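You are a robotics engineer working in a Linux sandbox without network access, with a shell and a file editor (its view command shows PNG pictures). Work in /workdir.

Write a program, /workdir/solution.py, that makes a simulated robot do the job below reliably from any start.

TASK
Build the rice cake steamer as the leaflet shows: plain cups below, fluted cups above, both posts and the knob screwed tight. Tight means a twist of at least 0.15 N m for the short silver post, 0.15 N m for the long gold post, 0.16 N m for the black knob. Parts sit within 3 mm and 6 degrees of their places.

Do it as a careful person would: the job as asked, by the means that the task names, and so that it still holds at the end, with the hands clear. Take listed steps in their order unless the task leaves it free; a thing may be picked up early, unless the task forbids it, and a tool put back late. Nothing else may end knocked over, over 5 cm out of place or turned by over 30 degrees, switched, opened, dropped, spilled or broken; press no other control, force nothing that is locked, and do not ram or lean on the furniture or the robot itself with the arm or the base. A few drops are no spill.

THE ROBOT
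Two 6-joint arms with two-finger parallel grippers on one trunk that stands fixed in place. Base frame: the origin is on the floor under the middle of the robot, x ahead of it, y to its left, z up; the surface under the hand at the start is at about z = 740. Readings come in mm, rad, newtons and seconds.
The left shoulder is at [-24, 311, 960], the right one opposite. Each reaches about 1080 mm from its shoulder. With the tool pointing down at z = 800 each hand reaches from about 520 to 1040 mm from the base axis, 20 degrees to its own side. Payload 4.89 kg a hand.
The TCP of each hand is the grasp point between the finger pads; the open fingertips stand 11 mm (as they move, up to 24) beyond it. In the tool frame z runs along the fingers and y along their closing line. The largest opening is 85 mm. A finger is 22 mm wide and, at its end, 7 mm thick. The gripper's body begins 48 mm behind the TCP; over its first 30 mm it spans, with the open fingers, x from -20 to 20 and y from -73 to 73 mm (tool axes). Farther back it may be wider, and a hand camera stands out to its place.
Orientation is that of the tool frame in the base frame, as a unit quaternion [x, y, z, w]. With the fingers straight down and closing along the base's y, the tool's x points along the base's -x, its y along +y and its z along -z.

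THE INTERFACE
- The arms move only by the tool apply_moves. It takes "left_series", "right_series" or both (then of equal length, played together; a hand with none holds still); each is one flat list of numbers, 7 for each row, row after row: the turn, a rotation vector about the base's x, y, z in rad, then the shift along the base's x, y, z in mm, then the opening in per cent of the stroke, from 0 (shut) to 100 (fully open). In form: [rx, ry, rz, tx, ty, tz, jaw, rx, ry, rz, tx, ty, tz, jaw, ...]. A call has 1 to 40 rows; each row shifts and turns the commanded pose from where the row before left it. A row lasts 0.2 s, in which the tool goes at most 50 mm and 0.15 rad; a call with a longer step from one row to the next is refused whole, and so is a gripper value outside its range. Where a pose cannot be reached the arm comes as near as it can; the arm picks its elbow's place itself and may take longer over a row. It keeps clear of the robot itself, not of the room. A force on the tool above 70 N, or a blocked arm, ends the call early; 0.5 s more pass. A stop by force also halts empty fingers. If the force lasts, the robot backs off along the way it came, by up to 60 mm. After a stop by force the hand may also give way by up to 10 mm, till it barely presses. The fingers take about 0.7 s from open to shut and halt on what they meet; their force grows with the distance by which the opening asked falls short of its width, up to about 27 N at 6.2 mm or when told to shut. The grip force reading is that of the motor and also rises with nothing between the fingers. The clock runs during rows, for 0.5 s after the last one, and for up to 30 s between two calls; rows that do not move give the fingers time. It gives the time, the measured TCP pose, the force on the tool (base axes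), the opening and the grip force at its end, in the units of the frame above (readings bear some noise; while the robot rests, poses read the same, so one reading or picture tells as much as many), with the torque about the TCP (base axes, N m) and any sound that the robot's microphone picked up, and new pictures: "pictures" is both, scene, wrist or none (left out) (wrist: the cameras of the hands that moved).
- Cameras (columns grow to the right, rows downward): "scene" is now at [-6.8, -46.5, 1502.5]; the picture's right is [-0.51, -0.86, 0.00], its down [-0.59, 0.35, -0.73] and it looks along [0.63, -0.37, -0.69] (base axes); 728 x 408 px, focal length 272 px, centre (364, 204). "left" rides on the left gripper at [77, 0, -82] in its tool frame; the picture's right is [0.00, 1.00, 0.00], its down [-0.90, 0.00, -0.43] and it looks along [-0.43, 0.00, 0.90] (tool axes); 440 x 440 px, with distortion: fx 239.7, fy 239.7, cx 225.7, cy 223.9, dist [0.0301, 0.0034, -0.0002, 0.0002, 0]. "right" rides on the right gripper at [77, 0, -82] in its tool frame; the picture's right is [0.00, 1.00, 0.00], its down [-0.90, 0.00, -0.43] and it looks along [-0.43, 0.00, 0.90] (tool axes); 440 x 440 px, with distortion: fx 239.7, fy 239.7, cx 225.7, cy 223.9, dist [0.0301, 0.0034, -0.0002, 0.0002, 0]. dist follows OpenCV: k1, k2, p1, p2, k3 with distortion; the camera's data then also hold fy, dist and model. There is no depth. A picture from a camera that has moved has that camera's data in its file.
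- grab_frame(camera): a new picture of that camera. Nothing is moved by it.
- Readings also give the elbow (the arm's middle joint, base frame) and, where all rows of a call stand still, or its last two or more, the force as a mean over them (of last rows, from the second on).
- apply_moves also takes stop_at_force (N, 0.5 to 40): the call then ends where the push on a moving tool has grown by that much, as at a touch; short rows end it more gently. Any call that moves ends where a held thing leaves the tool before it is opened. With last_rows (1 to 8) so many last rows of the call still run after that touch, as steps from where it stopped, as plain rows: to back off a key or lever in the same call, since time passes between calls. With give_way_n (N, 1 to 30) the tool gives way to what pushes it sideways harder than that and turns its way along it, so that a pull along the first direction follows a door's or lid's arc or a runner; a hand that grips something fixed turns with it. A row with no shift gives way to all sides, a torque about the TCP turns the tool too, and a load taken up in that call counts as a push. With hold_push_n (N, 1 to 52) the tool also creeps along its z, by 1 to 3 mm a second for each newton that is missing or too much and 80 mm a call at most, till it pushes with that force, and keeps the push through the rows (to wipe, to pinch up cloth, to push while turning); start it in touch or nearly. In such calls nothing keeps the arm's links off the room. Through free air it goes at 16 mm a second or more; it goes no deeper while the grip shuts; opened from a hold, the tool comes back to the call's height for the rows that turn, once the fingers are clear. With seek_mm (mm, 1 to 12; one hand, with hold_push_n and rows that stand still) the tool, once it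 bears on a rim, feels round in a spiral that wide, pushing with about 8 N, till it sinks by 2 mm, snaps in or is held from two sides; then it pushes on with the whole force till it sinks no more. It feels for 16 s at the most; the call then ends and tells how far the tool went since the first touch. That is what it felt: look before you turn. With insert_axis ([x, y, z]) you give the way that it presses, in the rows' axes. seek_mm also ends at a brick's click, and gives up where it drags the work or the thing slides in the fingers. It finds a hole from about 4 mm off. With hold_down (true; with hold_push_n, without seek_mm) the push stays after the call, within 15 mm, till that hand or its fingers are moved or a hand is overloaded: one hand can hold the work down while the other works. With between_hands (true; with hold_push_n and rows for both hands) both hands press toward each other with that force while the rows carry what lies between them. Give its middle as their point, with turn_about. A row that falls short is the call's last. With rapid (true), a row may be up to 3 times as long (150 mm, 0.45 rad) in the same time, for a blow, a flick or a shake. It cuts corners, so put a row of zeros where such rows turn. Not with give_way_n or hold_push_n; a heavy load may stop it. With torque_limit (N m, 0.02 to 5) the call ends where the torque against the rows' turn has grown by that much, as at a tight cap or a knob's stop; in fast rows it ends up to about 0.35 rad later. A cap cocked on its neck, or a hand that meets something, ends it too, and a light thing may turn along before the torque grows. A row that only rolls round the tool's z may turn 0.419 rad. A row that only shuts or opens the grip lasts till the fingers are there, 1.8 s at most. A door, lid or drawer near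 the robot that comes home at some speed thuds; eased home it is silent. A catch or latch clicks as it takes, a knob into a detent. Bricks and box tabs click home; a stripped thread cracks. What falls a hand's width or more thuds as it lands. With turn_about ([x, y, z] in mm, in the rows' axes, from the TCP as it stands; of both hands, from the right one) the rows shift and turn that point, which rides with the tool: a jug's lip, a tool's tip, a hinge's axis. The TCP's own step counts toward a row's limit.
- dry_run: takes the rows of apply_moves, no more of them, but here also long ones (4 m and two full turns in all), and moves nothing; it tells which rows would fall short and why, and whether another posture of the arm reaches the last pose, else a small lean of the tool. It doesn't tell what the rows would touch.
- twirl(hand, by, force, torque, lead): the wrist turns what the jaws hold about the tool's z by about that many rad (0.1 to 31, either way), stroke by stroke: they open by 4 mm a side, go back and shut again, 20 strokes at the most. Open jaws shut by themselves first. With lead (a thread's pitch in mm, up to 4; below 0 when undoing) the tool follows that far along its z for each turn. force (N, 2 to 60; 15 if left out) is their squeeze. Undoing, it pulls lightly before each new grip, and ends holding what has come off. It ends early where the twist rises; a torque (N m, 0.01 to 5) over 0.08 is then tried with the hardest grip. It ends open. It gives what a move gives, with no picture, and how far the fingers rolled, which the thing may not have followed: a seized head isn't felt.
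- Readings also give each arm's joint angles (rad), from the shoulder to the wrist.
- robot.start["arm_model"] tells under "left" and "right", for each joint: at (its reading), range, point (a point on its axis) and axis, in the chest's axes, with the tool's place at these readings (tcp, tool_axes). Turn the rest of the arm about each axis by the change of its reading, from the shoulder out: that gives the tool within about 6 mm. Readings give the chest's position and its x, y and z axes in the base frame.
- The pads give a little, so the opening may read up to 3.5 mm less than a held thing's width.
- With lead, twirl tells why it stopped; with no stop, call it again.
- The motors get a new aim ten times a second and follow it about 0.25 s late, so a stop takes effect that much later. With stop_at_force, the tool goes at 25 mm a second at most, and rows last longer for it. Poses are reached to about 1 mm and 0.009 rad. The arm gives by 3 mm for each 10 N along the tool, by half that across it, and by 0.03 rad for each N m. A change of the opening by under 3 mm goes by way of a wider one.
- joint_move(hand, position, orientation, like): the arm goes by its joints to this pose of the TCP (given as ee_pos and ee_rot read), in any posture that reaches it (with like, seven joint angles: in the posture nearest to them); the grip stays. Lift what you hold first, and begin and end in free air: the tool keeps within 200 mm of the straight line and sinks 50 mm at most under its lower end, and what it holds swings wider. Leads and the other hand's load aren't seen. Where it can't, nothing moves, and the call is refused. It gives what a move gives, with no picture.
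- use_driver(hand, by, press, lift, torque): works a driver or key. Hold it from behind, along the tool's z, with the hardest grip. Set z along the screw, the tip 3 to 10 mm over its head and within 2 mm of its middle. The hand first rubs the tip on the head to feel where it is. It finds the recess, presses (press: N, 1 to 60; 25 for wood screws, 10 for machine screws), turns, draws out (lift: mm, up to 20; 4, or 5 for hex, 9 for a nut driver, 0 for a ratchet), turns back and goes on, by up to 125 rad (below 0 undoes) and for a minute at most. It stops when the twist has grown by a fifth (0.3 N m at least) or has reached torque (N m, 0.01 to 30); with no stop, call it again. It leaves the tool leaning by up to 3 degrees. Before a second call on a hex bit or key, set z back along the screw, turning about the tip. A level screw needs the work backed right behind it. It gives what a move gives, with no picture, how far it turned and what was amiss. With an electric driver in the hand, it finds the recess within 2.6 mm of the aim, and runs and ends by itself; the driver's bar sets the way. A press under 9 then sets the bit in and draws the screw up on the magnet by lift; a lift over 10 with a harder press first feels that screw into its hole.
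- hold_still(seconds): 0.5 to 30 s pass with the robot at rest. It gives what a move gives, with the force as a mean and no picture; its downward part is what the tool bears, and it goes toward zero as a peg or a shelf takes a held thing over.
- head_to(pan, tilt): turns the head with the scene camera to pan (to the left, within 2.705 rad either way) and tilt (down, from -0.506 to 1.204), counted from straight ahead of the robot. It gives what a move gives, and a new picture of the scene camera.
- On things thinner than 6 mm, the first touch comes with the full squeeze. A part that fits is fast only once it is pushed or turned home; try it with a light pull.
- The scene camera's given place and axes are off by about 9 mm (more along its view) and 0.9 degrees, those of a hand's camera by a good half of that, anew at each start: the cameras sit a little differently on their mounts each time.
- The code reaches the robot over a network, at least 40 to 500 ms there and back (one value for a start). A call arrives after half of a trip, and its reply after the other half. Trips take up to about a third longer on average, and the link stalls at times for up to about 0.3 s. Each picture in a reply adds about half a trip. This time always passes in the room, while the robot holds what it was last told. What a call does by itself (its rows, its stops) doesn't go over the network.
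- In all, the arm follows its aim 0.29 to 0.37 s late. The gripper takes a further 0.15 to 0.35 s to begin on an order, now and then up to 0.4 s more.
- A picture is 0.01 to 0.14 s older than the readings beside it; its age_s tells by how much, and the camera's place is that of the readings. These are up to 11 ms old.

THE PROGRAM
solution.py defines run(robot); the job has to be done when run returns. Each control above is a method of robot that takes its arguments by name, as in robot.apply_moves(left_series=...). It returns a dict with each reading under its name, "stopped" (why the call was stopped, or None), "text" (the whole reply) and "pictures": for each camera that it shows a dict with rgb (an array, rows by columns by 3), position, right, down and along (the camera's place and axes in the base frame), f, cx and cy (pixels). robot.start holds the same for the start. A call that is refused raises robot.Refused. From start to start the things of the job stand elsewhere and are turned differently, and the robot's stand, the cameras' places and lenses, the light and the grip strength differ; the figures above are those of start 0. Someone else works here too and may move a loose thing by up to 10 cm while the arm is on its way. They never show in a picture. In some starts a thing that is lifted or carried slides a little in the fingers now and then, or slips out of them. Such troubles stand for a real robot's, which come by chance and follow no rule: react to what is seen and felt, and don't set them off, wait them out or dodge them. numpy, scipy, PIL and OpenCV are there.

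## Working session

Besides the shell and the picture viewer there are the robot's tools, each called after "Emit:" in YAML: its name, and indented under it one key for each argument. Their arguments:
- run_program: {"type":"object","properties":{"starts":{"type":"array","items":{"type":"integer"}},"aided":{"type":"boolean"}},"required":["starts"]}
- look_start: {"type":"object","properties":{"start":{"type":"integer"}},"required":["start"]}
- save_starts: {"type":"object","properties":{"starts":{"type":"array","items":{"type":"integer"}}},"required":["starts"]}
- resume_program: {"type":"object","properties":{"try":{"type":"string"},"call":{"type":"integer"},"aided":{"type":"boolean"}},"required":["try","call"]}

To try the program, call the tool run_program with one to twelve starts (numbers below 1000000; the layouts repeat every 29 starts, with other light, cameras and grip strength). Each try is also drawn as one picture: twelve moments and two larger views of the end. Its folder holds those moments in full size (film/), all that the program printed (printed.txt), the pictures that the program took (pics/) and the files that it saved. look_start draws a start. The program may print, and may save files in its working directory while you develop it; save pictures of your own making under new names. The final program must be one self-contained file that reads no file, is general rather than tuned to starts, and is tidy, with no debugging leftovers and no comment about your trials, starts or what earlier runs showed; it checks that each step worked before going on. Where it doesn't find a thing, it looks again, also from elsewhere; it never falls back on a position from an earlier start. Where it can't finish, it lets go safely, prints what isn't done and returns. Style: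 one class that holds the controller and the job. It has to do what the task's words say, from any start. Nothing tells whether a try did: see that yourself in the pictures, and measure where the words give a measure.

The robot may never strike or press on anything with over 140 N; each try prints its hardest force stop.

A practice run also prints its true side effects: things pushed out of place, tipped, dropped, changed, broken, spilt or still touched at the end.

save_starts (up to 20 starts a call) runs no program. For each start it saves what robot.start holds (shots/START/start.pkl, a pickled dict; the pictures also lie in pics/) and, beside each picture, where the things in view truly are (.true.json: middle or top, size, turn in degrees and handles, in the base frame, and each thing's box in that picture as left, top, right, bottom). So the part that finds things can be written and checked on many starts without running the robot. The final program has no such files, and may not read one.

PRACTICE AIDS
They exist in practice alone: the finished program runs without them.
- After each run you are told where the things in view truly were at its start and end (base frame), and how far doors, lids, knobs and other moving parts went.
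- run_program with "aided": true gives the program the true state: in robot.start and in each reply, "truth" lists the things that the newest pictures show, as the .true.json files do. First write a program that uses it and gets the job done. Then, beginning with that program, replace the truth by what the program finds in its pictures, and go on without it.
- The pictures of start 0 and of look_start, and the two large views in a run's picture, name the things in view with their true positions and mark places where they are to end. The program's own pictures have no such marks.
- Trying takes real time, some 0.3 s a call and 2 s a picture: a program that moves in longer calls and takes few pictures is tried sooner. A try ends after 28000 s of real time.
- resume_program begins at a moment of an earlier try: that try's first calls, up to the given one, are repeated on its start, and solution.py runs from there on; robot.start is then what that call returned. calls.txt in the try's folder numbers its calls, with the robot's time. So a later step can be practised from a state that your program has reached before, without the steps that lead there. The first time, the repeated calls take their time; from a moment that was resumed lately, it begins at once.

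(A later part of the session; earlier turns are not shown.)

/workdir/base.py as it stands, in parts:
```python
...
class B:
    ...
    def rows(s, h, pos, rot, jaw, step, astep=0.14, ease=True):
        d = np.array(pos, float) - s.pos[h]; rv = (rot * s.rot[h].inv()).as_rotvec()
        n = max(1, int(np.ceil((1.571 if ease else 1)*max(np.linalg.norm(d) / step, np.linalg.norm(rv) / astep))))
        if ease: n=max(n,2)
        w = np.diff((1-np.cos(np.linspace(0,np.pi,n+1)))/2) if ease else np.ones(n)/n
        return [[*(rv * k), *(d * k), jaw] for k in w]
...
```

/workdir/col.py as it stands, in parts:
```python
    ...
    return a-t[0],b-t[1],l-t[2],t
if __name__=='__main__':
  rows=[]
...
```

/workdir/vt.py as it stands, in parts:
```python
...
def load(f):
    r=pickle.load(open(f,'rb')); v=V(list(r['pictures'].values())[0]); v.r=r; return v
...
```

```bash
cd /workdir && cat > vis.py <<'E'
from types import SimpleNamespace as NS
import cv2, numpy as np
from scipy.ndimage import map_coordinates, maximum_filter
from scipy.optimize import least_squares
from scipy.spatial.transform import Rotation

LENS_PLACE = np.array([77.0, 0.0, -81.5])
LENS_AXES = Rotation.from_matrix([[0, -0.903, -0.4297], [1, 0, 0], [0, -0.4297, 0.903]]).as_matrix()
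KINDS = {
 'pan': NS(colour='grey', radius=87.5, face=28.6),
 'cover': NS(colour='grey', radius=81.2, face=2.8),
 'plate': NS(colour='grey', radius=78.2, face=3.0),
 'plain cup': NS(colour='grey', radius=22.5, face=25),
 'fluted cup': NS(colour='gold', radius=22.1, face=25),
 'spacer': NS(colour='red', radius=10, face=24),
 'gold post': NS(colour='gold', radius=11, face=44),
 'silver post': NS(colour='bright', radius=11, face=34),
 'knob': NS(colour='dark', radius=15, face=18),
}
def ramp(x, lo, hi): return np.clip((x - lo) / (hi - lo), 0, 1)
def annulus(r0, r1, step):
    n = int(r1 / step) + 1
    r = np.hypot(*np.mgrid[-n:n + 1, -n:n + 1]) * step
    k = (ramp(r, r0 - step / 2, r0 + step / 2) if r0 else 1) * ramp(r, r1 + step / 2, r1 - step / 2)
    return (k / k.sum()).astype(np.float32)
class Eye:
    def __init__(s): s.mount = np.zeros(6); s.table = 740.0
    def view(s, reply):
        p = reply['pictures']['right']
        v = NS(rgb=p['rgb'], tcp=np.array(reply['right_ee_pos'], float), axes=Rotation.from_quat(reply['right_ee_rot']).as_matrix(),
               f=np.array([p['f'], p['fy']]), centre=np.array([p['cx'], p['cy']]), dist=np.array(p['dist']), width=reply['right_width'])
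        f = np.log(cv2.GaussianBlur(v.rgb.astype(np.float32), (0, 0), .7) + 6)
        a, b, l = f[..., 0] - f[..., 1], f[..., 2] - f[..., 1], f[..., 1]
        m = (a + b < -.25) & (a < -.05) & (b > -.6) & (l > np.log(35))
        a, b, l = (x - np.median(x[m]) for x in (a, b, l))
        gold = ramp(-b, .2, .5) * ramp(a, .15, .35); red = ramp(a + b, .6, 1.)
        grey = ramp(a + b, .1, .25) * (1 - red) * (1 - ramp(-b, .1, .3))
        v.maps = dict(gold=gold, red=red, grey=grey, bright=grey * ramp(l, -.1, .2), dark=grey * ramp(l, .15, -.1))
        return v
    def camera(s, v, mount=None):
        m = s.mount if mount is None else mount
        return v.tcp + v.axes @ (LENS_PLACE + m[:3]), v.axes @ LENS_AXES @ Rotation.from_rotvec(m[3:6]).as_matrix()
    def project(s, v, X, mount=None):
        p, R = s.camera(v, mount); c = (np.asarray(X) - p) @ R
        z = np.maximum(c[..., 2], 1.); x, y = np.clip(c[..., 0] / z, -2, 2), np.clip(c[..., 1] / z, -2, 2)
        r = x * x + y * y; k1, k2, p1, p2, k3 = v.dist
        F, C = v.f, v.centre
        if mount is not None and len(mount) > 6: F = F + mount[6]; C = C + mount[7:9]; k1 = k1 + mount[9]
        f = 1 + r * (k1 + r * (k2 + r * k3))
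        return np.stack([x * f + 2 * p1 * x * y + p2 * (r + 2 * x * x), y * f + p1 * (r + 2 * y * y) + 2 * p2 * x * y], -1) * F + C
    def free(s, v):
        m = np.ones(v.rgb.shape[:2], np.uint8); w = v.width / 2; tip = np.interp(v.width, [30, 45, 85], [24, 22, 11])
        for side in (-1, 1):
            for box in ([(12, w - 1, tip + 1), (12, w + 10, tip + 1), (13, w - 1, tip - 40), (15, w + 20, tip - 36)],
                        [(14, w - 1, tip - 38), (20, w + 30, tip - 38), (22, 5, -70), (22, 76, -70)], [(40, 0, -60), (40, 45, -60), (40,0,-70)]):
                P = np.array([(sx * x, side * y, z) for x, y, z in box for sx in (-1, 1)])
                cv2.fillConvexPoly(m, cv2.convexHull(s.project(v, v.tcp + P @ v.axes.T).astype(np.int32)), 0)
        return m
    def scores(s, views, centre, half, step, kinds):
        ax = np.arange(-half, half + step / 2, step); X, Y = np.meshgrid(centre[0] + ax, centre[1] + ax)
        out = {}
        for name in kinds:
            k = KINDS[name]; r = k.radius; P = np.stack([X, Y, X * 0 + s.table + k.face], -1)
            bands = [(max(0, r - 8) if r > 30 else 0, r - 1.5, 1), (r + 2, r + 8, -1)]
            if name in ('plate', 'cover'): bands.append((42, 62, 0))
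            num = np.zeros((len(bands),) + X.shape, np.float32); den = num.copy()
            for v in views:
                q = s.project(v, P).astype(np.float32)
                w = cv2.remap(s.free(v).astype(np.float32), q, None, cv2.INTER_LINEAR)
                w *= (300 / np.linalg.norm(P - s.camera(v)[0], axis=-1)).astype(np.float32) ** 4
                for i, (r0, r1, sign) in enumerate(bands):
                    num[i] += w * cv2.remap(v.maps[k.colour], q, None, cv2.INTER_LINEAR); den[i] += w
            mean = []; seen = 1
            for i, (r0, r1, sign) in enumerate(bands):
                K = annulus(r0, r1, step); vis = (den[i] > 1e-4).astype(np.float32)
                c = cv2.filter2D(vis, -1, K, borderType=cv2.BORDER_CONSTANT)
                mean.append(cv2.filter2D(num[i] / (den[i] + 1e-6), -1, K, borderType=cv2.BORDER_CONSTANT) / np.maximum(c, .05)); seen = seen * ramp(c, .3, .6)
            sc = (mean[0] - mean[1]) * seen
            if name == 'plate': sc *= ramp(mean[2], .85, .65)
            if name == 'cover': sc *= ramp(mean[2], .7, .9)
            out[name] = sc
        return X, Y, out
    def detect(s, views, centre, half, step=2., kinds=KINDS, least=.3):
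        X, Y, S = s.scores(views, centre, half, step, kinds); c = []
        for name, sc in S.items():
            for i, j in zip(*np.nonzero((sc == maximum_filter(sc, 9)) & (sc > least))):
                c.append(NS(kind=name, xy=np.array([X[i, j], Y[i, j]]), score=float(sc[i, j])))
        c.sort(key=lambda p: -(p.score + (KINDS[p.kind].radius > 30) * (p.score > .5)))
        kept = []
        for p in c:
            if all(np.linalg.norm(p.xy - o.xy) > KINDS[p.kind].radius + KINDS[o.kind].radius - 6 for o in kept): kept.append(p)
        return kept
    def rectify(s, v, image, c, z, half, step):
        ax = np.arange(-half, half + step / 2, step); X, Y = np.meshgrid(c[0] + ax, c[1] + ax)
        return cv2.remap(image, s.project(v, np.stack([X, Y, X * 0 + z], -1)).astype(np.float32), None, cv2.INTER_CUBIC)
    def dots(s, v, c):
        step, half = .4, 110
        g = np.log(s.rectify(v, v.rgb.mean(2).astype(np.float32), c, s.table + 3, half, step).clip(1) + 10)
        ok = s.rectify(v, cv2.erode(s.free(v), np.ones((9, 9)), borderValue=0), c, s.table + 3, half, step)
        dark = cv2.morphologyEx(g, cv2.MORPH_BLACKHAT, cv2.getStructuringElement(cv2.MORPH_ELLIPSE, (21, 21)))
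        n, lab, st, ce = cv2.connectedComponentsWithStats((dark > .35).astype(np.uint8)); out = []
        for i in range(1, n):
            if 40 < st[i, 4] < 220 and max(st[i, 2:4]) < 20 and ok[lab == i].all():
                y, x = np.nonzero(cv2.dilate((lab == i).astype(np.uint8), np.ones((3, 3)))); w = 1 - np.exp(-dark[y, x])
                out.append([c[0] - half + step * x @ w / w.sum(), c[1] - half + step * y @ w / w.sum()])
        return np.array(out).reshape(-1, 2)
    def match(s, D, c):
        z = D @ [1, 1j]; M = DOTS; best = (0,)
        for i in range(len(z)):
            for j in range(len(z)):
                if i == j: continue
                for a, b in ((5, 6), (10, 11), (5, 7)):
                    k = (z[j] - z[i]) / (M[b] - M[a])
                    if not .88 < abs(k) < 1.12: continue
                    P = z[i] + k * (M - M[a])
                    if abs(P.mean() - c @ [1, 1j]) > 40: continue
                    d = np.abs(P[:, None] - z); ok = d.min(1) < 2.5
                    sc = ok.sum() - d.min(1)[ok].mean() / 3
                    if sc > best[0]: best = (sc, P.mean(), np.angle(k), np.where(ok, d.argmin(1), -1))
        return best
DOTS = np.array([r * np.exp(2j * np.pi * k / 5) for r in (24, 60, 69) for k in range(5)])
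E
cat > tcal.py <<'E'
from vis import *
import pickle,glob,sys,time
np.set_printoptions(precision=2,suppress=True,linewidth=170)
def calib(e,views,c,nm=6,free_r=False):
    obs=[]; a0=None
    for v in views:
        D=e.dots(v,c); b=e.match(D,c)
        if b[0]<7: print('few',len(D),b[0]); continue
        if a0 is None: a0,c0=b[2],b[1]
        k=int(round((b[2]-a0)/(2*np.pi/5)))
        idx=np.nonzero(b[3]>=0)[0]
        obs.append((v,idx//5*5+(idx+k)%5,e.project(v,np.c_[D[b[3][idx]],np.full(len(idx),e.table+3)])))
    def f(x):
        P=DOTS*np.exp(1j*x[3])
        if free_r: P=P/np.abs(P)*np.repeat(x[-3:],5)
        P=np.c_[P.real+x[0],P.imag+x[1],np.full(15,x[2])]
        return np.concatenate([(e.project(v,P[i],x[4:4+nm])-p).ravel() for v,i,p in obs])
    r=least_squares(f,np.r_[c0.real,c0.imag,743,a0,np.zeros(nm),[24,60,69] if free_r else []],loss='soft_l1',f_scale=.3,x_scale='jac')
    x=r.x.copy(); x[7:10]*=1000
    print([len(o[1]) for o in obs],x,np.std(r.fun).round(3)); return r.x
if __name__=='__main__':
  M={}
  for d in sorted(glob.glob('runs/01[23]_*')):
    e=Eye(); L=lambda t:[e.view(pickle.load(open(f,'rb'))) for f in sorted(glob.glob(f'{d}/p*_{t}.pkl'))]
    vs=L('cal'); t=time.process_time()
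    found=e.detect(vs[:1],vs[0].tcp[:2],200,kinds=['plate'])
    print(d,[(p.xy,round(p.score,2)) for p in found])
    c=min(found,key=lambda p:np.linalg.norm(p.xy-vs[0].tcp[:2])).xy
    M[d]=calib(e,vs,c)[4:]; calib(e,vs,c,10); calib(e,vs,c,6,True)
  pickle.dump(M,open('mounts.pkl','wb'))
E
python3 tcal.py
```

```text
runs/012_start1 [(array([ 879.9, -157.4]), 0.32)]
[15, 15, 15, 15] [ 883.89 -155.51  743.4     0.28   -3.56    1.96   13.38   -2.52   22.22    0.02] 0.165
[15, 15, 15, 15] [ 883.88 -155.51  743.46    0.29   -2.48    1.63   10.55  -10.18   22.46   -3.17    2.84   -0.52    2.14   -0.  ] 0.16
[15, 15, 15, 15] [ 883.9  -155.5   743.42    0.28   -2.6     2.16    8.77   -4.     21.45    0.2    24.53   61.26   70.45] 0.161
runs/012_start20 [(array([ 873.8, -149.5]), 0.97)]
[15, 15, 15, 15] [ 876.   -142.99  743.6     2.12   -2.4     4.54   -5.68   -1.69    1.34    1.07] 0.089
[15, 15, 15, 15] [ 875.99 -143.    743.62    2.13   -2.31    4.44   -5.69   -3.76    1.32   -0.43    0.18   -0.23    0.43   -0.  ] 0.086
[15, 15, 15, 15] [ 875.99 -142.99  743.58    2.12   -1.66    4.57   -9.66   -2.56    1.53    0.99   24.39   61.     70.17] 0.086
runs/012_start4 [(array([ 857.4, -112.3]), 0.81)]
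[15, 15, 15, 15] [ 854.3  -104.65  742.8     0.97    1.4     9.63   -6.36   -5.24   -9.77    1.17] 0.18
[15, 15, 15, 15] [ 854.3  -104.65  742.82    0.97    1.72    9.63   -7.24   -5.85  -10.04    0.29    1.02   -0.15    0.26   -0.  ] 0.178
[15, 15, 15, 15] [ 854.3  -104.64  742.8     0.97    1.65    9.72   -7.59   -5.49   -9.87    1.02   24.1    60.3    69.37] 0.18
runs/013_start10 [(array([ 891. , -110.2]), 0.97), (array([ 999. , -270.2]), 0.97)]
[15, 15, 14, 15] [ 887.49 -113.83  742.44    0.39    4.57   -2.91    0.86    0.64    6.87   -9.32] 0.13
[15, 15, 14, 15] [ 887.5  -113.82  742.43    0.39    4.17   -3.06    1.78    4.08    5.73  -11.51   -0.7    -0.61   -0.86   -0.  ] 0.127
[15, 15, 14, 15] [ 887.5  -113.83  742.44    0.39    4.7    -2.92    0.28    0.48    6.89   -9.34   24.06   60.14   69.18] 0.13
runs/013_start11 [(array([ 727.8, -235.6]), 0.79), (array([ 861.8, -369.6]), 0.52)]
[15, 15, 15, 15] [ 724.63 -232.54  742.81    3.14    2.05    7.59   -6.56    7.18  -14.89   -4.36] 0.099
[15, 15, 15, 15] [ 724.63 -232.54  742.82    3.14    2.05    7.55   -6.4     6.35  -15.02   -4.98   -0.04   -0.12    0.15   -0.  ] 0.098
[15, 15, 15, 15] [ 724.63 -232.53  742.8     3.14    2.32    7.66   -7.82    6.89  -14.99   -4.38   24.12   60.33   69.36] 0.099
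runs/013_start13 [(array([ 851.7, -188.6]), 0.97), (array([ 895.7, -376.6]), 0.31)]
[15, 15, 15, 15] [ 848.35 -190.87  743.26    2.79   -0.17   -0.54   -1.18   10.37    1.24   -9.29] 0.109
[15, 15, 15, 15] [ 848.35 -190.87  743.27    2.79   -0.15   -0.65   -1.16   11.      1.    -10.7     0.18   -0.29   -0.17   -0.  ] 0.107
[15, 15, 15, 15] [ 848.35 -190.88  743.25    2.79   -0.08   -0.53   -1.69   10.29    1.18   -9.25   24.02   60.14   69.15] 0.108
runs/013_start19 [(array([ 827.3, -127.9]), 0.83)]
[15, 15, 15, 15] [ 832.14 -121.29  742.63    2.54   -3.96    1.25   -1.43  -12.62   11.31    1.58] 0.117
[15, 15, 15, 15] [ 832.14 -121.29  742.66    2.54   -3.62    1.08   -2.24  -14.61   10.97   -0.95    0.96   -0.48    0.56   -0.  ] 0.113
[15, 15, 15, 15] [ 832.13 -121.29  742.61    2.54   -4.37    1.22    0.84  -12.06   11.38    1.57   23.78   59.43   68.33] 0.116
runs/013_start2 [(array([ 883.5, -229.4]), 0.91)]
[15, 15, 15, 15] [ 883.89 -226.15  742.96    1.54   -0.91    0.88    3.55   -1.46    7.53   -1.21] 0.152
[15, 15, 15, 15] [ 883.9  -226.14  742.98    1.54   -0.6     0.72    2.82   -4.03    7.05   -3.39    0.85   -0.47    0.67   -0.  ] 0.15
[15, 15, 15, 15] [ 883.88 -226.11  742.93    1.54   -2.09    0.73    9.59   -0.04    8.5    -2.01   23.38   58.42   67.19] 0.147
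runs/013_start9 [(array([ 812.3, -184.4]), 0.93)]
[15, 15, 15, 15] [ 819.58 -180.28  742.97   -1.86   -6.03    0.23    1.94   -7.81   13.12   -7.33] 0.126
[15, 15, 15, 15] [ 819.58 -180.29  742.99   -1.86   -5.63   -0.      0.55   -6.52   12.35   -9.72    1.61   -0.63   -0.05    0.  ] 0.122
[15, 15, 15, 15] [ 819.54 -180.3   742.99   -1.86   -5.12    0.14   -2.6    -9.18   13.41   -7.01   24.46   61.18   70.35] 0.121
```

```bash
cd /workdir && cat > tdet.py <<'E'
from vis import *
import pickle,glob,sys,time
np.set_printoptions(precision=1,suppress=True,linewidth=170)
N={'steamer water pan':'pan','red spacer':'spacer','five-hole plate':'plate','short silver post':'silver post','long gold post':'gold post','black knob':'knob','plain silver cup':'plain cup','fluted gold cup':'fluted cup','cone drip cover':'cover'}
M=pickle.load(open('mounts.pkl','rb'))
for d in sorted(M):
    e=Eye(); e.mount=M[d]; L=lambda t:[e.view(pickle.load(open(f,'rb'))) for f in sorted(glob.glob(f'{d}/p*_{t}.pkl'))]
    vs=L('survey'); t=time.process_time()
    found=e.detect(vs,[690,-470],500)
    T=[(N[k[0]],np.array(k[1][:2])) for k in pickle.load(open(d+'/truth.pkl','rb')) if k[0] in N]
    print(d,round(time.process_time()-t,1)); s=''
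    for n,p in sorted(T,key=lambda t:t[0]):
        m=[f for f in found if np.linalg.norm(f.xy-p)<12]
        if not m: s+=f' MISS[{n} {p}]'; continue
        f=m[0]; found=[g for g in found if g is not f]
        s+=f' {n[:2]}{n[-1]}:{f.score:.2f}/{np.linalg.norm(f.xy-p):.0f}'+('' if f.kind==n else f' WRONG[{f.kind}]')
    print(s); print('   extra',[(f.kind,f.xy.tolist(),round(f.score,2)) for f in found if f.score>.38])
E
python3 tdet.py
```

```text
runs/012_start1 5.4
 cor:0.95/1 flp:0.96/1 flp:0.97/1 flp:0.98/1 flp:0.95/1 flp:0.98/1 got:0.65/1 knb:0.92/1 pan:0.82/1 plp:0.96/1 plp:0.97/1 plp:0.99/1 plp:0.98/1 plp:0.99/1 ple:0.94/1 ple:0.95/2 sit:0.91/2 spr:0.79/3
   extra [('knob', [274.0, -700.0], 0.69), ('spacer', [1146.0, -718.0], 0.65), ('plain cup', [306.0, -722.0], 0.63), ('plain cup', [462.0, -964.0], 0.63), ('silver post', [1182.0, -104.0], 0.62), ('spacer', [1178.0, -742.0], 0.6), ('knob', [1144.0, -160.0], 0.59), ('plain cup', [394.0, -804.0], 0.58), ('knob', [1184.0, -124.0], 0.57), ('knob', [1170.0, -182.0], 0.56), ('plain cup', [328.0, -950.0], 0.55), ('fluted cup', [1132.0, -6.0], 0.53), ('plain cup', [272.0, -892.0], 0.53), ('silver post', [258.0, -752.0], 0.52), ('fluted cup', [916.0, -20.0], 0.52), ('silver post', [1132.0, -190.0], 0.52), ('silver post', [306.0, -800.0], 0.52), ('silver post', [1172.0, -158.0], 0.51), ('spacer', [1106.0, -14.0], 0.51), ('spacer', [944.0, -12.0], 0.49), ('knob', [846.0, -836.0], 0.47), ('silver post', [386.0, -458.0], 0.47), ('gold post', [1064.0, 26.0], 0.47), ('silver post', [296.0, -928.0], 0.45), ('knob', [358.0, -224.0], 0.44), ('fluted cup', [1070.0, -76.0], 0.44), ('knob', [872.0, -810.0], 0.43), ('spacer', [1036.0, -82.0], 0.41), ('plain cup', [1170.0, -52.0], 0.41), ('fluted cup', [944.0, 22.0], 0.41), ('plain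 cup', [1182.0, -708.0], 0.41), ('fluted cup', [1018.0, -124.0], 0.4), ('knob', [378.0, -318.0], 0.39)]
runs/012_start20 5.2
 cor:0.92/1 flp:0.97/1 flp:0.95/2 flp:0.98/1 flp:0.96/1 flp:0.97/0 pan:0.76/2 plp:0.82/2 plp:0.95/1 plp:0.96/0 plp:0.97/1 plp:0.96/1 ple:0.91/2 ple:0.93/1 sit:0.85/1 spr:0.85/1
   extra [('knob', [798.0, -276.0], 0.89), ('knob', [272.0, -700.0], 0.68), ('knob', [1136.0, -154.0], 0.63), ('plain cup', [304.0, -724.0], 0.63), ('knob', [1170.0, -186.0], 0.6), ('silver post', [1172.0, -160.0], 0.59), ('fluted cup', [1134.0, -10.0], 0.57), ('silver post', [486.0, -966.0], 0.56), ('silver post', [888.0, 26.0], 0.56), ('plain cup', [392.0, -804.0], 0.56), ('silver post', [1134.0, -194.0], 0.55), ('gold post', [1096.0, -56.0], 0.53), ('gold post', [1078.0, -76.0], 0.53), ('silver post', [256.0, -752.0], 0.53), ('fluted cup', [916.0, -22.0], 0.52), ('gold post', [716.0, -290.0], 0.52), ('spacer', [1108.0, -18.0], 0.52), ('spacer', [946.0, -12.0], 0.52), ('silver post', [1186.0, -106.0], 0.51), ('fluted cup', [1106.0, 22.0], 0.51), ('plain cup', [326.0, -952.0], 0.51), ('silver post', [718.0, -966.0], 0.51), ('silver post', [302.0, -800.0], 0.5), ('silver post', [1186.0, -462.0], 0.49), ('gold post', [1064.0, 26.0], 0.48), ('silver post', [380.0, -462.0], 0.47), ('spacer', [1038.0, -84.0], 0.46), ('silver post', [830.0, -820.0], 0.46), ('plain cup', [1172.0, -58.0], 0.46), ('silver post', [284.0, -884.0], 0.44), ('silver post', [382.0, -220.0], 0.44), ('knob', [354.0, -220.0], 0.44), ('silver post', [1114.0, -206.0], 0.44), ('knob', [1184.0, -126.0], 0.44), ('silver post', [1076.0, -166.0], 0.43), ('knob', [878.0, -808.0], 0.43), ('fluted cup', [948.0, 22.0], 0.42), ('silver post', [1104.0, -108.0], 0.42), ('silver post', [1106.0, -140.0], 0.41), ('silver post',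 [1138.0, -110.0], 0.4), ('plain cup', [1182.0, -490.0], 0.4), ('silver post', [464.0, -964.0], 0.39), ('silver post', [426.0, -234.0], 0.39), ('silver post', [724.0, -708.0], 0.39), ('fluted cup', [1018.0, -124.0], 0.39)]
runs/012_start4 5.2
 cor:0.92/0 flp:0.97/1 flp:0.95/2 flp:0.95/1 flp:0.97/1 flp:0.88/1 got:0.62/3 knb:0.92/1 pan:0.71/1 plp:0.94/1 plp:0.94/0 plp:0.95/1 plp:0.96/0 plp:0.95/1 ple:0.90/1 ple:0.79/2 sit:0.91/1 spr:0.86/3
   extra [('spacer', [1136.0, -706.0], 0.76), ('knob', [274.0, -700.0], 0.67), ('plain cup', [304.0, -724.0], 0.63), ('knob', [1170.0, -186.0], 0.6), ('silver post', [1186.0, -106.0], 0.58), ('silver post', [486.0, -966.0], 0.57), ('fluted cup', [1134.0, -12.0], 0.57), ('knob', [1146.0, -166.0], 0.56), ('plain cup', [392.0, -804.0], 0.55), ('silver post', [1172.0, -162.0], 0.54), ('spacer', [1106.0, -20.0], 0.54), ('fluted cup', [916.0, -22.0], 0.53), ('silver post', [256.0, -752.0], 0.53), ('spacer', [946.0, -14.0], 0.52), ('silver post', [304.0, -800.0], 0.52), ('gold post', [1096.0, -56.0], 0.52), ('fluted cup', [1104.0, 22.0], 0.51), ('plain cup', [324.0, -952.0], 0.5), ('silver post', [888.0, 26.0], 0.5), ('silver post', [1132.0, -194.0], 0.5), ('knob', [1184.0, -128.0], 0.49), ('silver post', [1186.0, -460.0], 0.49), ('spacer', [1036.0, -84.0], 0.47), ('silver post', [374.0, -468.0], 0.47), ('fluted cup', [1072.0, -80.0], 0.46), ('silver post', [970.0, -296.0], 0.46), ('gold post', [1062.0, 26.0], 0.45), ('silver post', [284.0, -882.0], 0.44), ('plain cup', [1172.0, -60.0], 0.44), ('silver post', [464.0, -962.0], 0.42), ('silver post', [1114.0, -208.0], 0.4), ('fluted cup', [950.0, 22.0], 0.4), ('fluted cup', [1018.0, -126.0], 0.39), ('silver post', [724.0, -708.0], 0.39), ('knob', [350.0, -212.0], 0.39), ('spacer', [1082.0, -46.0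], 0.38), ('knob', [876.0, -810.0], 0.38)]
runs/013_start10 5.2
 cor:0.89/2 flp:0.93/1 flp:0.95/2 flp:0.96/2 flp:0.92/1 flp:0.95/0 pan:0.73/2 plp:0.94/0 plp:0.90/1 plp:0.94/1 plp:0.92/2 plp:0.92/0 ple:0.89/2 ple:0.92/2 sit:0.93/2 spr:0.84/2
   extra [('knob', [470.0, -658.0], 0.87), ('gold post', [520.0, -412.0], 0.69), ('spacer', [1142.0, -692.0], 0.69), ('spacer', [1170.0, -708.0], 0.69), ('knob', [276.0, -700.0], 0.66), ('plain cup', [308.0, -724.0], 0.62), ('plain cup', [394.0, -802.0], 0.56), ('knob', [1144.0, -158.0], 0.55), ('silver post', [1184.0, -102.0], 0.55), ('silver post', [1132.0, -190.0], 0.55), ('plain cup', [466.0, -964.0], 0.54), ('fluted cup', [1130.0, -4.0], 0.54), ('silver post', [1170.0, -156.0], 0.54), ('knob', [1170.0, -180.0], 0.53), ('fluted cup', [914.0, -20.0], 0.53), ('silver post', [260.0, -754.0], 0.52), ('silver post', [306.0, -800.0], 0.52), ('plain cup', [330.0, -950.0], 0.51), ('spacer', [1104.0, -14.0], 0.51), ('knob', [1182.0, -122.0], 0.5), ('spacer', [944.0, -10.0], 0.5), ('knob', [346.0, -222.0], 0.46), ('silver post', [1154.0, -76.0], 0.45), ('fluted cup', [1070.0, -76.0], 0.45), ('silver post', [378.0, -228.0], 0.45), ('silver post', [290.0, -882.0], 0.45), ('silver post', [1176.0, -56.0], 0.44), ('gold post', [1064.0, 26.0], 0.43), ('spacer', [1034.0, -80.0], 0.42), ('fluted cup', [942.0, 22.0], 0.41), ('silver post', [1112.0, -202.0], 0.41), ('silver post', [1186.0, -456.0], 0.4), ('fluted cup', [1016.0, -122.0], 0.39), ('silver post', [1076.0, -164.0], 0.39)]
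runs/013_start11 5.0
 cor:0.94/1 flp:0.95/2 flp:0.98/1 flp:0.95/0 flp:0.94/1 flp:0.91/1 got:0.67/1 knb:0.89/0 pan:0.80/1 plp:0.96/1 plp:0.96/0 plp:0.96/1 plp:0.96/0 plp:0.98/1 ple:0.93/1 ple:0.79/2 sit:0.95/1 spr:0.96/1
   extra [('silver post', [1186.0, -212.0], 0.78), ('plain cup', [1096.0, 22.0], 0.75), ('knob', [1180.0, 2.0], 0.7), ('plain cup', [236.0, -792.0], 0.63), ('plain cup', [326.0, -870.0], 0.58), ('knob', [1084.0, -270.0], 0.56), ('fluted cup', [1066.0, -76.0], 0.56), ('knob', [204.0, -770.0], 0.55), ('fluted cup', [850.0, -88.0], 0.54), ('spacer', [1038.0, -84.0], 0.53), ('spacer', [878.0, -80.0], 0.52), ('silver post', [194.0, -820.0], 0.52), ('silver post', [1092.0, -232.0], 0.51), ('silver post', [238.0, -866.0], 0.51), ('silver post', [1084.0, -150.0], 0.5), ('silver post', [886.0, 26.0], 0.5), ('silver post', [1112.0, -126.0], 0.5), ('spacer', [954.0, 0.0], 0.5), ('silver post', [370.0, -472.0], 0.49), ('knob', [1126.0, -148.0], 0.49), ('silver post', [1140.0, -206.0], 0.49), ('silver post', [1064.0, 26.0], 0.48), ('silver post', [1110.0, -180.0], 0.48), ('fluted cup', [880.0, -118.0], 0.47), ('knob', [1162.0, -168.0], 0.47), ('silver post', [1186.0, -458.0], 0.47), ('fluted cup', [996.0, -2.0], 0.47), ('knob', [1130.0, -230.0], 0.47), ('fluted cup', [1006.0, -146.0], 0.46), ('silver post', [1186.0, -52.0], 0.46), ('knob', [1066.0, -246.0], 0.45), ('silver post', [1122.0, -20.0], 0.45), ('silver post', [1154.0, 10.0], 0.45), ('silver post', [1048.0, -272.0], 0.43), ('knob', [1184.0, -108.0], 0.42), ('silver post', [1144.0, -8.0], 0.42), ('knob', [348.0, -214.0], 0.41), ('knob', [384.0, -310.0], 0.41), ('spacer', [1012.0, -116.0], 0.4), ('spacer', [970.0, -150.0], 0.4), ('silver post', [1092.0, -112.0], 0.4), ('fluted cup', [952.0, -190.0], 0.4), ('plain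 cup', [1182.0, -488.0], 0.4), ('silver post', [1170.0, -38.0], 0.4), ('silver post', [218.0, -888.0], 0.4), ('silver post', [1014.0, -236.0], 0.39), ('fluted cup', [894.0, -30.0], 0.39), ('silver post', [464.0, -100.0], 0.39), ('fluted cup', [1042.0, -112.0], 0.38)]
runs/013_start13 5.3
 cor:0.91/1 flp:0.96/1 flp:0.98/1 flp:0.92/2 flp:0.92/0 flp:0.97/1 got:0.60/2 knb:0.93/1 pan:0.72/0 plp:0.95/1 plp:0.93/1 plp:0.95/1 plp:0.96/1 plp:0.95/1 ple:0.89/0 ple:0.89/1 sit:0.95/0 spr:0.83/2
   extra [('knob', [238.0, -734.0], 0.68), ('plain cup', [238.0, -922.0], 0.66), ('plain cup', [270.0, -756.0], 0.64), ('silver post', [296.0, -966.0], 0.6), ('silver post', [1130.0, -196.0], 0.58), ('plain cup', [358.0, -836.0], 0.56), ('fluted cup', [1100.0, -42.0], 0.56), ('silver post', [1166.0, 14.0], 0.56), ('fluted cup', [882.0, -54.0], 0.53), ('spacer', [1072.0, -52.0], 0.53), ('spacer', [912.0, -46.0], 0.53), ('knob', [1104.0, -204.0], 0.53), ('silver post', [270.0, -832.0], 0.52), ('silver post', [1172.0, -120.0], 0.52), ('silver post', [222.0, -784.0], 0.52), ('knob', [1128.0, -226.0], 0.51), ('fluted cup', [1040.0, 22.0], 0.51), ('spacer', [1002.0, -116.0], 0.47), ('silver post', [1146.0, -94.0], 0.47), ('fluted cup', [910.0, -82.0], 0.47), ('silver post', [1186.0, -162.0], 0.47), ('silver post', [1150.0, -142.0], 0.47), ('gold post', [996.0, 26.0], 0.46), ('fluted cup', [1038.0, -112.0], 0.46), ('knob', [1184.0, -38.0], 0.45), ('silver post', [1122.0, -116.0], 0.45), ('knob', [1168.0, -188.0], 0.42), ('knob', [352.0, -218.0], 0.4), ('silver post', [1126.0, -80.0], 0.4), ('fluted cup', [1076.0, -80.0], 0.4), ('fluted cup', [946.0, 22.0], 0.4), ('knob', [1144.0, 2.0], 0.4), ('spacer', [1048.0, -80.0], 0.39), ('silver post', [1044.0, -202.0], 0.38), ('silver post', [1092.0, -228.0],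 0.38)]
runs/013_start19 5.1
 cor:0.93/1 flp:0.94/2 flp:0.96/1 flp:0.97/0 flp:0.98/1 flp:0.96/1 got:0.51/1 pan:0.75/1 plp:0.94/1 plp:0.97/1 plp:0.97/1 plp:0.96/1 MISS[plain cup [ 310. -585.]] ple:0.92/1 ple:0.77/1 sit:0.90/1 spr:0.81/1
   extra [('knob', [656.0, -328.0], 0.89), ('spacer', [1136.0, -698.0], 0.71), ('silver post', [326.0, -598.0], 0.66), ('knob', [274.0, -700.0], 0.65), ('plain cup', [306.0, -722.0], 0.63), ('spacer', [1160.0, -716.0], 0.63), ('silver post', [388.0, -234.0], 0.6), ('fluted cup', [1134.0, -10.0], 0.57), ('silver post', [488.0, -966.0], 0.57), ('plain cup', [394.0, -804.0], 0.56), ('knob', [1144.0, -162.0], 0.56), ('silver post', [1170.0, -160.0], 0.55), ('silver post', [440.0, -966.0], 0.55), ('knob', [1168.0, -184.0], 0.54), ('spacer', [1106.0, -16.0], 0.54), ('fluted cup', [916.0, -22.0], 0.53), ('silver post', [1184.0, -106.0], 0.53), ('silver post', [304.0, -800.0], 0.52), ('silver post', [258.0, -752.0], 0.52), ('spacer', [946.0, -12.0], 0.51), ('silver post', [1132.0, -192.0], 0.51), ('plain cup', [328.0, -950.0], 0.51), ('fluted cup', [1106.0, 22.0], 0.5), ('silver post', [1130.0, -718.0], 0.49), ('gold post', [1104.0, -48.0], 0.46), ('fluted cup', [1072.0, -78.0], 0.46), ('gold post', [1064.0, 26.0], 0.46), ('spacer', [1036.0, -82.0], 0.45), ('silver post', [390.0, -456.0], 0.45), ('plain cup', [1172.0, -56.0], 0.44), ('silver post', [288.0, -882.0], 0.44), ('silver post', [1154.0, -686.0], 0.44), ('silver post', [426.0, -242.0], 0.43), ('knob', [364.0, -236.0], 0.42), ('fluted cup', [946.0, 22.0], 0.42), ('knob', [382.0, -320.0], 0.4), ('knob', [424.0, -278.0], 0.4), ('fluted cup', [1018.0, -124.0], 0.39), ('silver post', [1186.0, -460.0], 0.39), ('silver post', [1114.0, -204.0], 0.39), ('spacer', [1082.0, -44.0], 0.38)]
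runs/013_start2 5.3
 cor:0.92/2 flp:0.95/1 flp:0.98/1 flp:0.97/1 flp:0.95/0 flp:0.95/1 got:0.68/4 knb:0.94/2 pan:0.74/2 plp:0.95/1 plp:0.96/1 plp:0.94/1 plp:0.96/1 plp:0.95/1 ple:0.92/1 ple:0.92/0 sit:0.93/2 spr:0.83/1
   extra [('plain cup', [1160.0, 22.0], 0.76), ('knob', [274.0, -770.0], 0.65), ('plain cup', [306.0, -792.0], 0.63), ('silver post', [1184.0, -174.0], 0.63), ('silver post', [288.0, -950.0], 0.58), ('plain cup', [394.0, -870.0], 0.58), ('knob', [1168.0, -264.0], 0.57), ('knob', [1184.0, -200.0], 0.57), ('knob', [1138.0, -234.0], 0.56), ('silver post', [1166.0, -228.0], 0.55), ('fluted cup', [1132.0, -72.0], 0.55), ('plain cup', [1182.0, -34.0], 0.53), ('spacer', [1106.0, -82.0], 0.53), ('fluted cup', [916.0, -88.0], 0.52), ('silver post', [258.0, -818.0], 0.52), ('silver post', [1156.0, -148.0], 0.51), ('silver post', [306.0, -866.0], 0.51), ('spacer', [946.0, -80.0], 0.51), ('silver post', [284.0, -648.0], 0.49), ('knob', [352.0, -224.0], 0.48), ('silver post', [1128.0, 26.0], 0.47), ('fluted cup', [1050.0, 8.0], 0.46), ('fluted cup', [1080.0, -18.0], 0.46), ('silver post', [1180.0, -126.0], 0.46), ('fluted cup', [1072.0, -144.0], 0.46), ('spacer', [1020.0, 0.0], 0.46), ('silver post', [1114.0, -272.0], 0.45), ('silver post', [1078.0, -234.0], 0.43), ('spacer', [1082.0, -112.0], 0.41), ('silver post', [1126.0, -260.0], 0.41), ('silver post', [380.0, -226.0], 0.41), ('plain cup', [324.0, -588.0], 0.41), ('plain cup', [358.0, -552.0], 0.4), ('silver post', [1142.0, -178.0], 0.4), ('silver post', [1160.0, -110.0], 0.39), ('fluted cup', [958.0, -34.0], 0.39), ('spacer', [1036.0, -150.0], 0.39), ('fluted cup', [1018.0, -190.0], 0.38), ('fluted cup', [1110.0, -110.0], 0.38)]
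runs/013_start9 5.3
 cor:0.88/1 flp:0.96/1 flp:0.97/1 flp:0.98/1 flp:0.97/0 flp:0.90/0 got:0.47/1 knb:0.86/1 pan:0.69/0 plp:0.94/1 plp:0.87/0 plp:0.92/2 plp:0.94/1 plp:0.93/1 ple:0.88/2 ple:0.88/2 sit:0.92/2 spr:0.85/4
   extra [('silver post', [256.0, -914.0], 0.7), ('plain cup', [272.0, -758.0], 0.64), ('silver post', [388.0, -236.0], 0.63), ('knob', [1102.0, -202.0], 0.6), ('silver post', [1132.0, -196.0], 0.56), ('silver post', [302.0, -962.0], 0.56), ('plain cup', [362.0, -836.0], 0.56), ('fluted cup', [1098.0, -40.0], 0.55), ('knob', [1158.0, -114.0], 0.55), ('knob', [242.0, -736.0], 0.54), ('knob', [1128.0, -224.0], 0.53), ('fluted cup', [882.0, -54.0], 0.53), ('silver post', [1172.0, -170.0], 0.53), ('spacer', [1070.0, -50.0], 0.52), ('silver post', [226.0, -786.0], 0.52), ('silver post', [1186.0, -42.0], 0.51), ('silver post', [272.0, -832.0], 0.51), ('fluted cup', [1040.0, 22.0], 0.51), ('spacer', [912.0, -46.0], 0.51), ('knob', [356.0, -224.0], 0.5), ('silver post', [1186.0, -158.0], 0.5), ('silver post', [1148.0, -140.0], 0.5), ('knob', [1162.0, -20.0], 0.49), ('knob', [422.0, -278.0], 0.46), ('gold post', [998.0, 26.0], 0.46), ('silver post', [386.0, -458.0], 0.45), ('fluted cup', [1036.0, -112.0], 0.45), ('spacer', [1002.0, -116.0], 0.43), ('silver post', [1146.0, -92.0], 0.43), ('silver post', [1078.0, -236.0], 0.42), ('silver post', [1118.0, -114.0], 0.41), ('knob', [1142.0, -162.0], 0.41), ('knob', [558.0, -142.0], 0.39), ('fluted cup', [1074.0, -78.0], 0.39), ('silver post', [1042.0, -200.0], 0.38), ('fluted cup', [926.0, 2.0], 0.38), ('fluted cup', [986.0, -158.0], 0.38), ('spacer', [1046.0, -78.0], 0.38), ('silver post', [428.0, -254.0], 0.38)]
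```

```bash
cd /workdir && cat > crops.py <<'E'
from vis import *
import pickle,glob
M=pickle.load(open('mounts.pkl','rb')); rows=[]
for d in sorted(M):
    e=Eye(); e.mount=M[d]; row=[]
    for t in 'short_silver_post long_gold_post black_knob red_spacer plain_silver_cup fluted_gold_cup cone_drip_cover steamer_water_pan'.split():
        f=glob.glob(f'{d}/p*_{t}.pkl')
        if not f: row.append(np.zeros((200,200,3),np.uint8)); continue
        v=e.view(pickle.load(open(f[0],'rb'))); z=v.axes[:,2]; P=v.tcp+z*(765-v.tcp[2])/z[2]
        q=e.project(v,P); h=40 if t[0:3] not in('con','ste') else 120
        row.append(cv2.resize(cv2.getRectSubPix(v.rgb,(2*h,2*h),tuple(q)),(200,200),interpolation=cv2.INTER_CUBIC)[::-1,::-1,::-1])
    rows.append(np.hstack(row))
cv2.imwrite('/tmp/m.png',np.vstack(rows))
E
python3 crops.py
```

```text
(no output)
```

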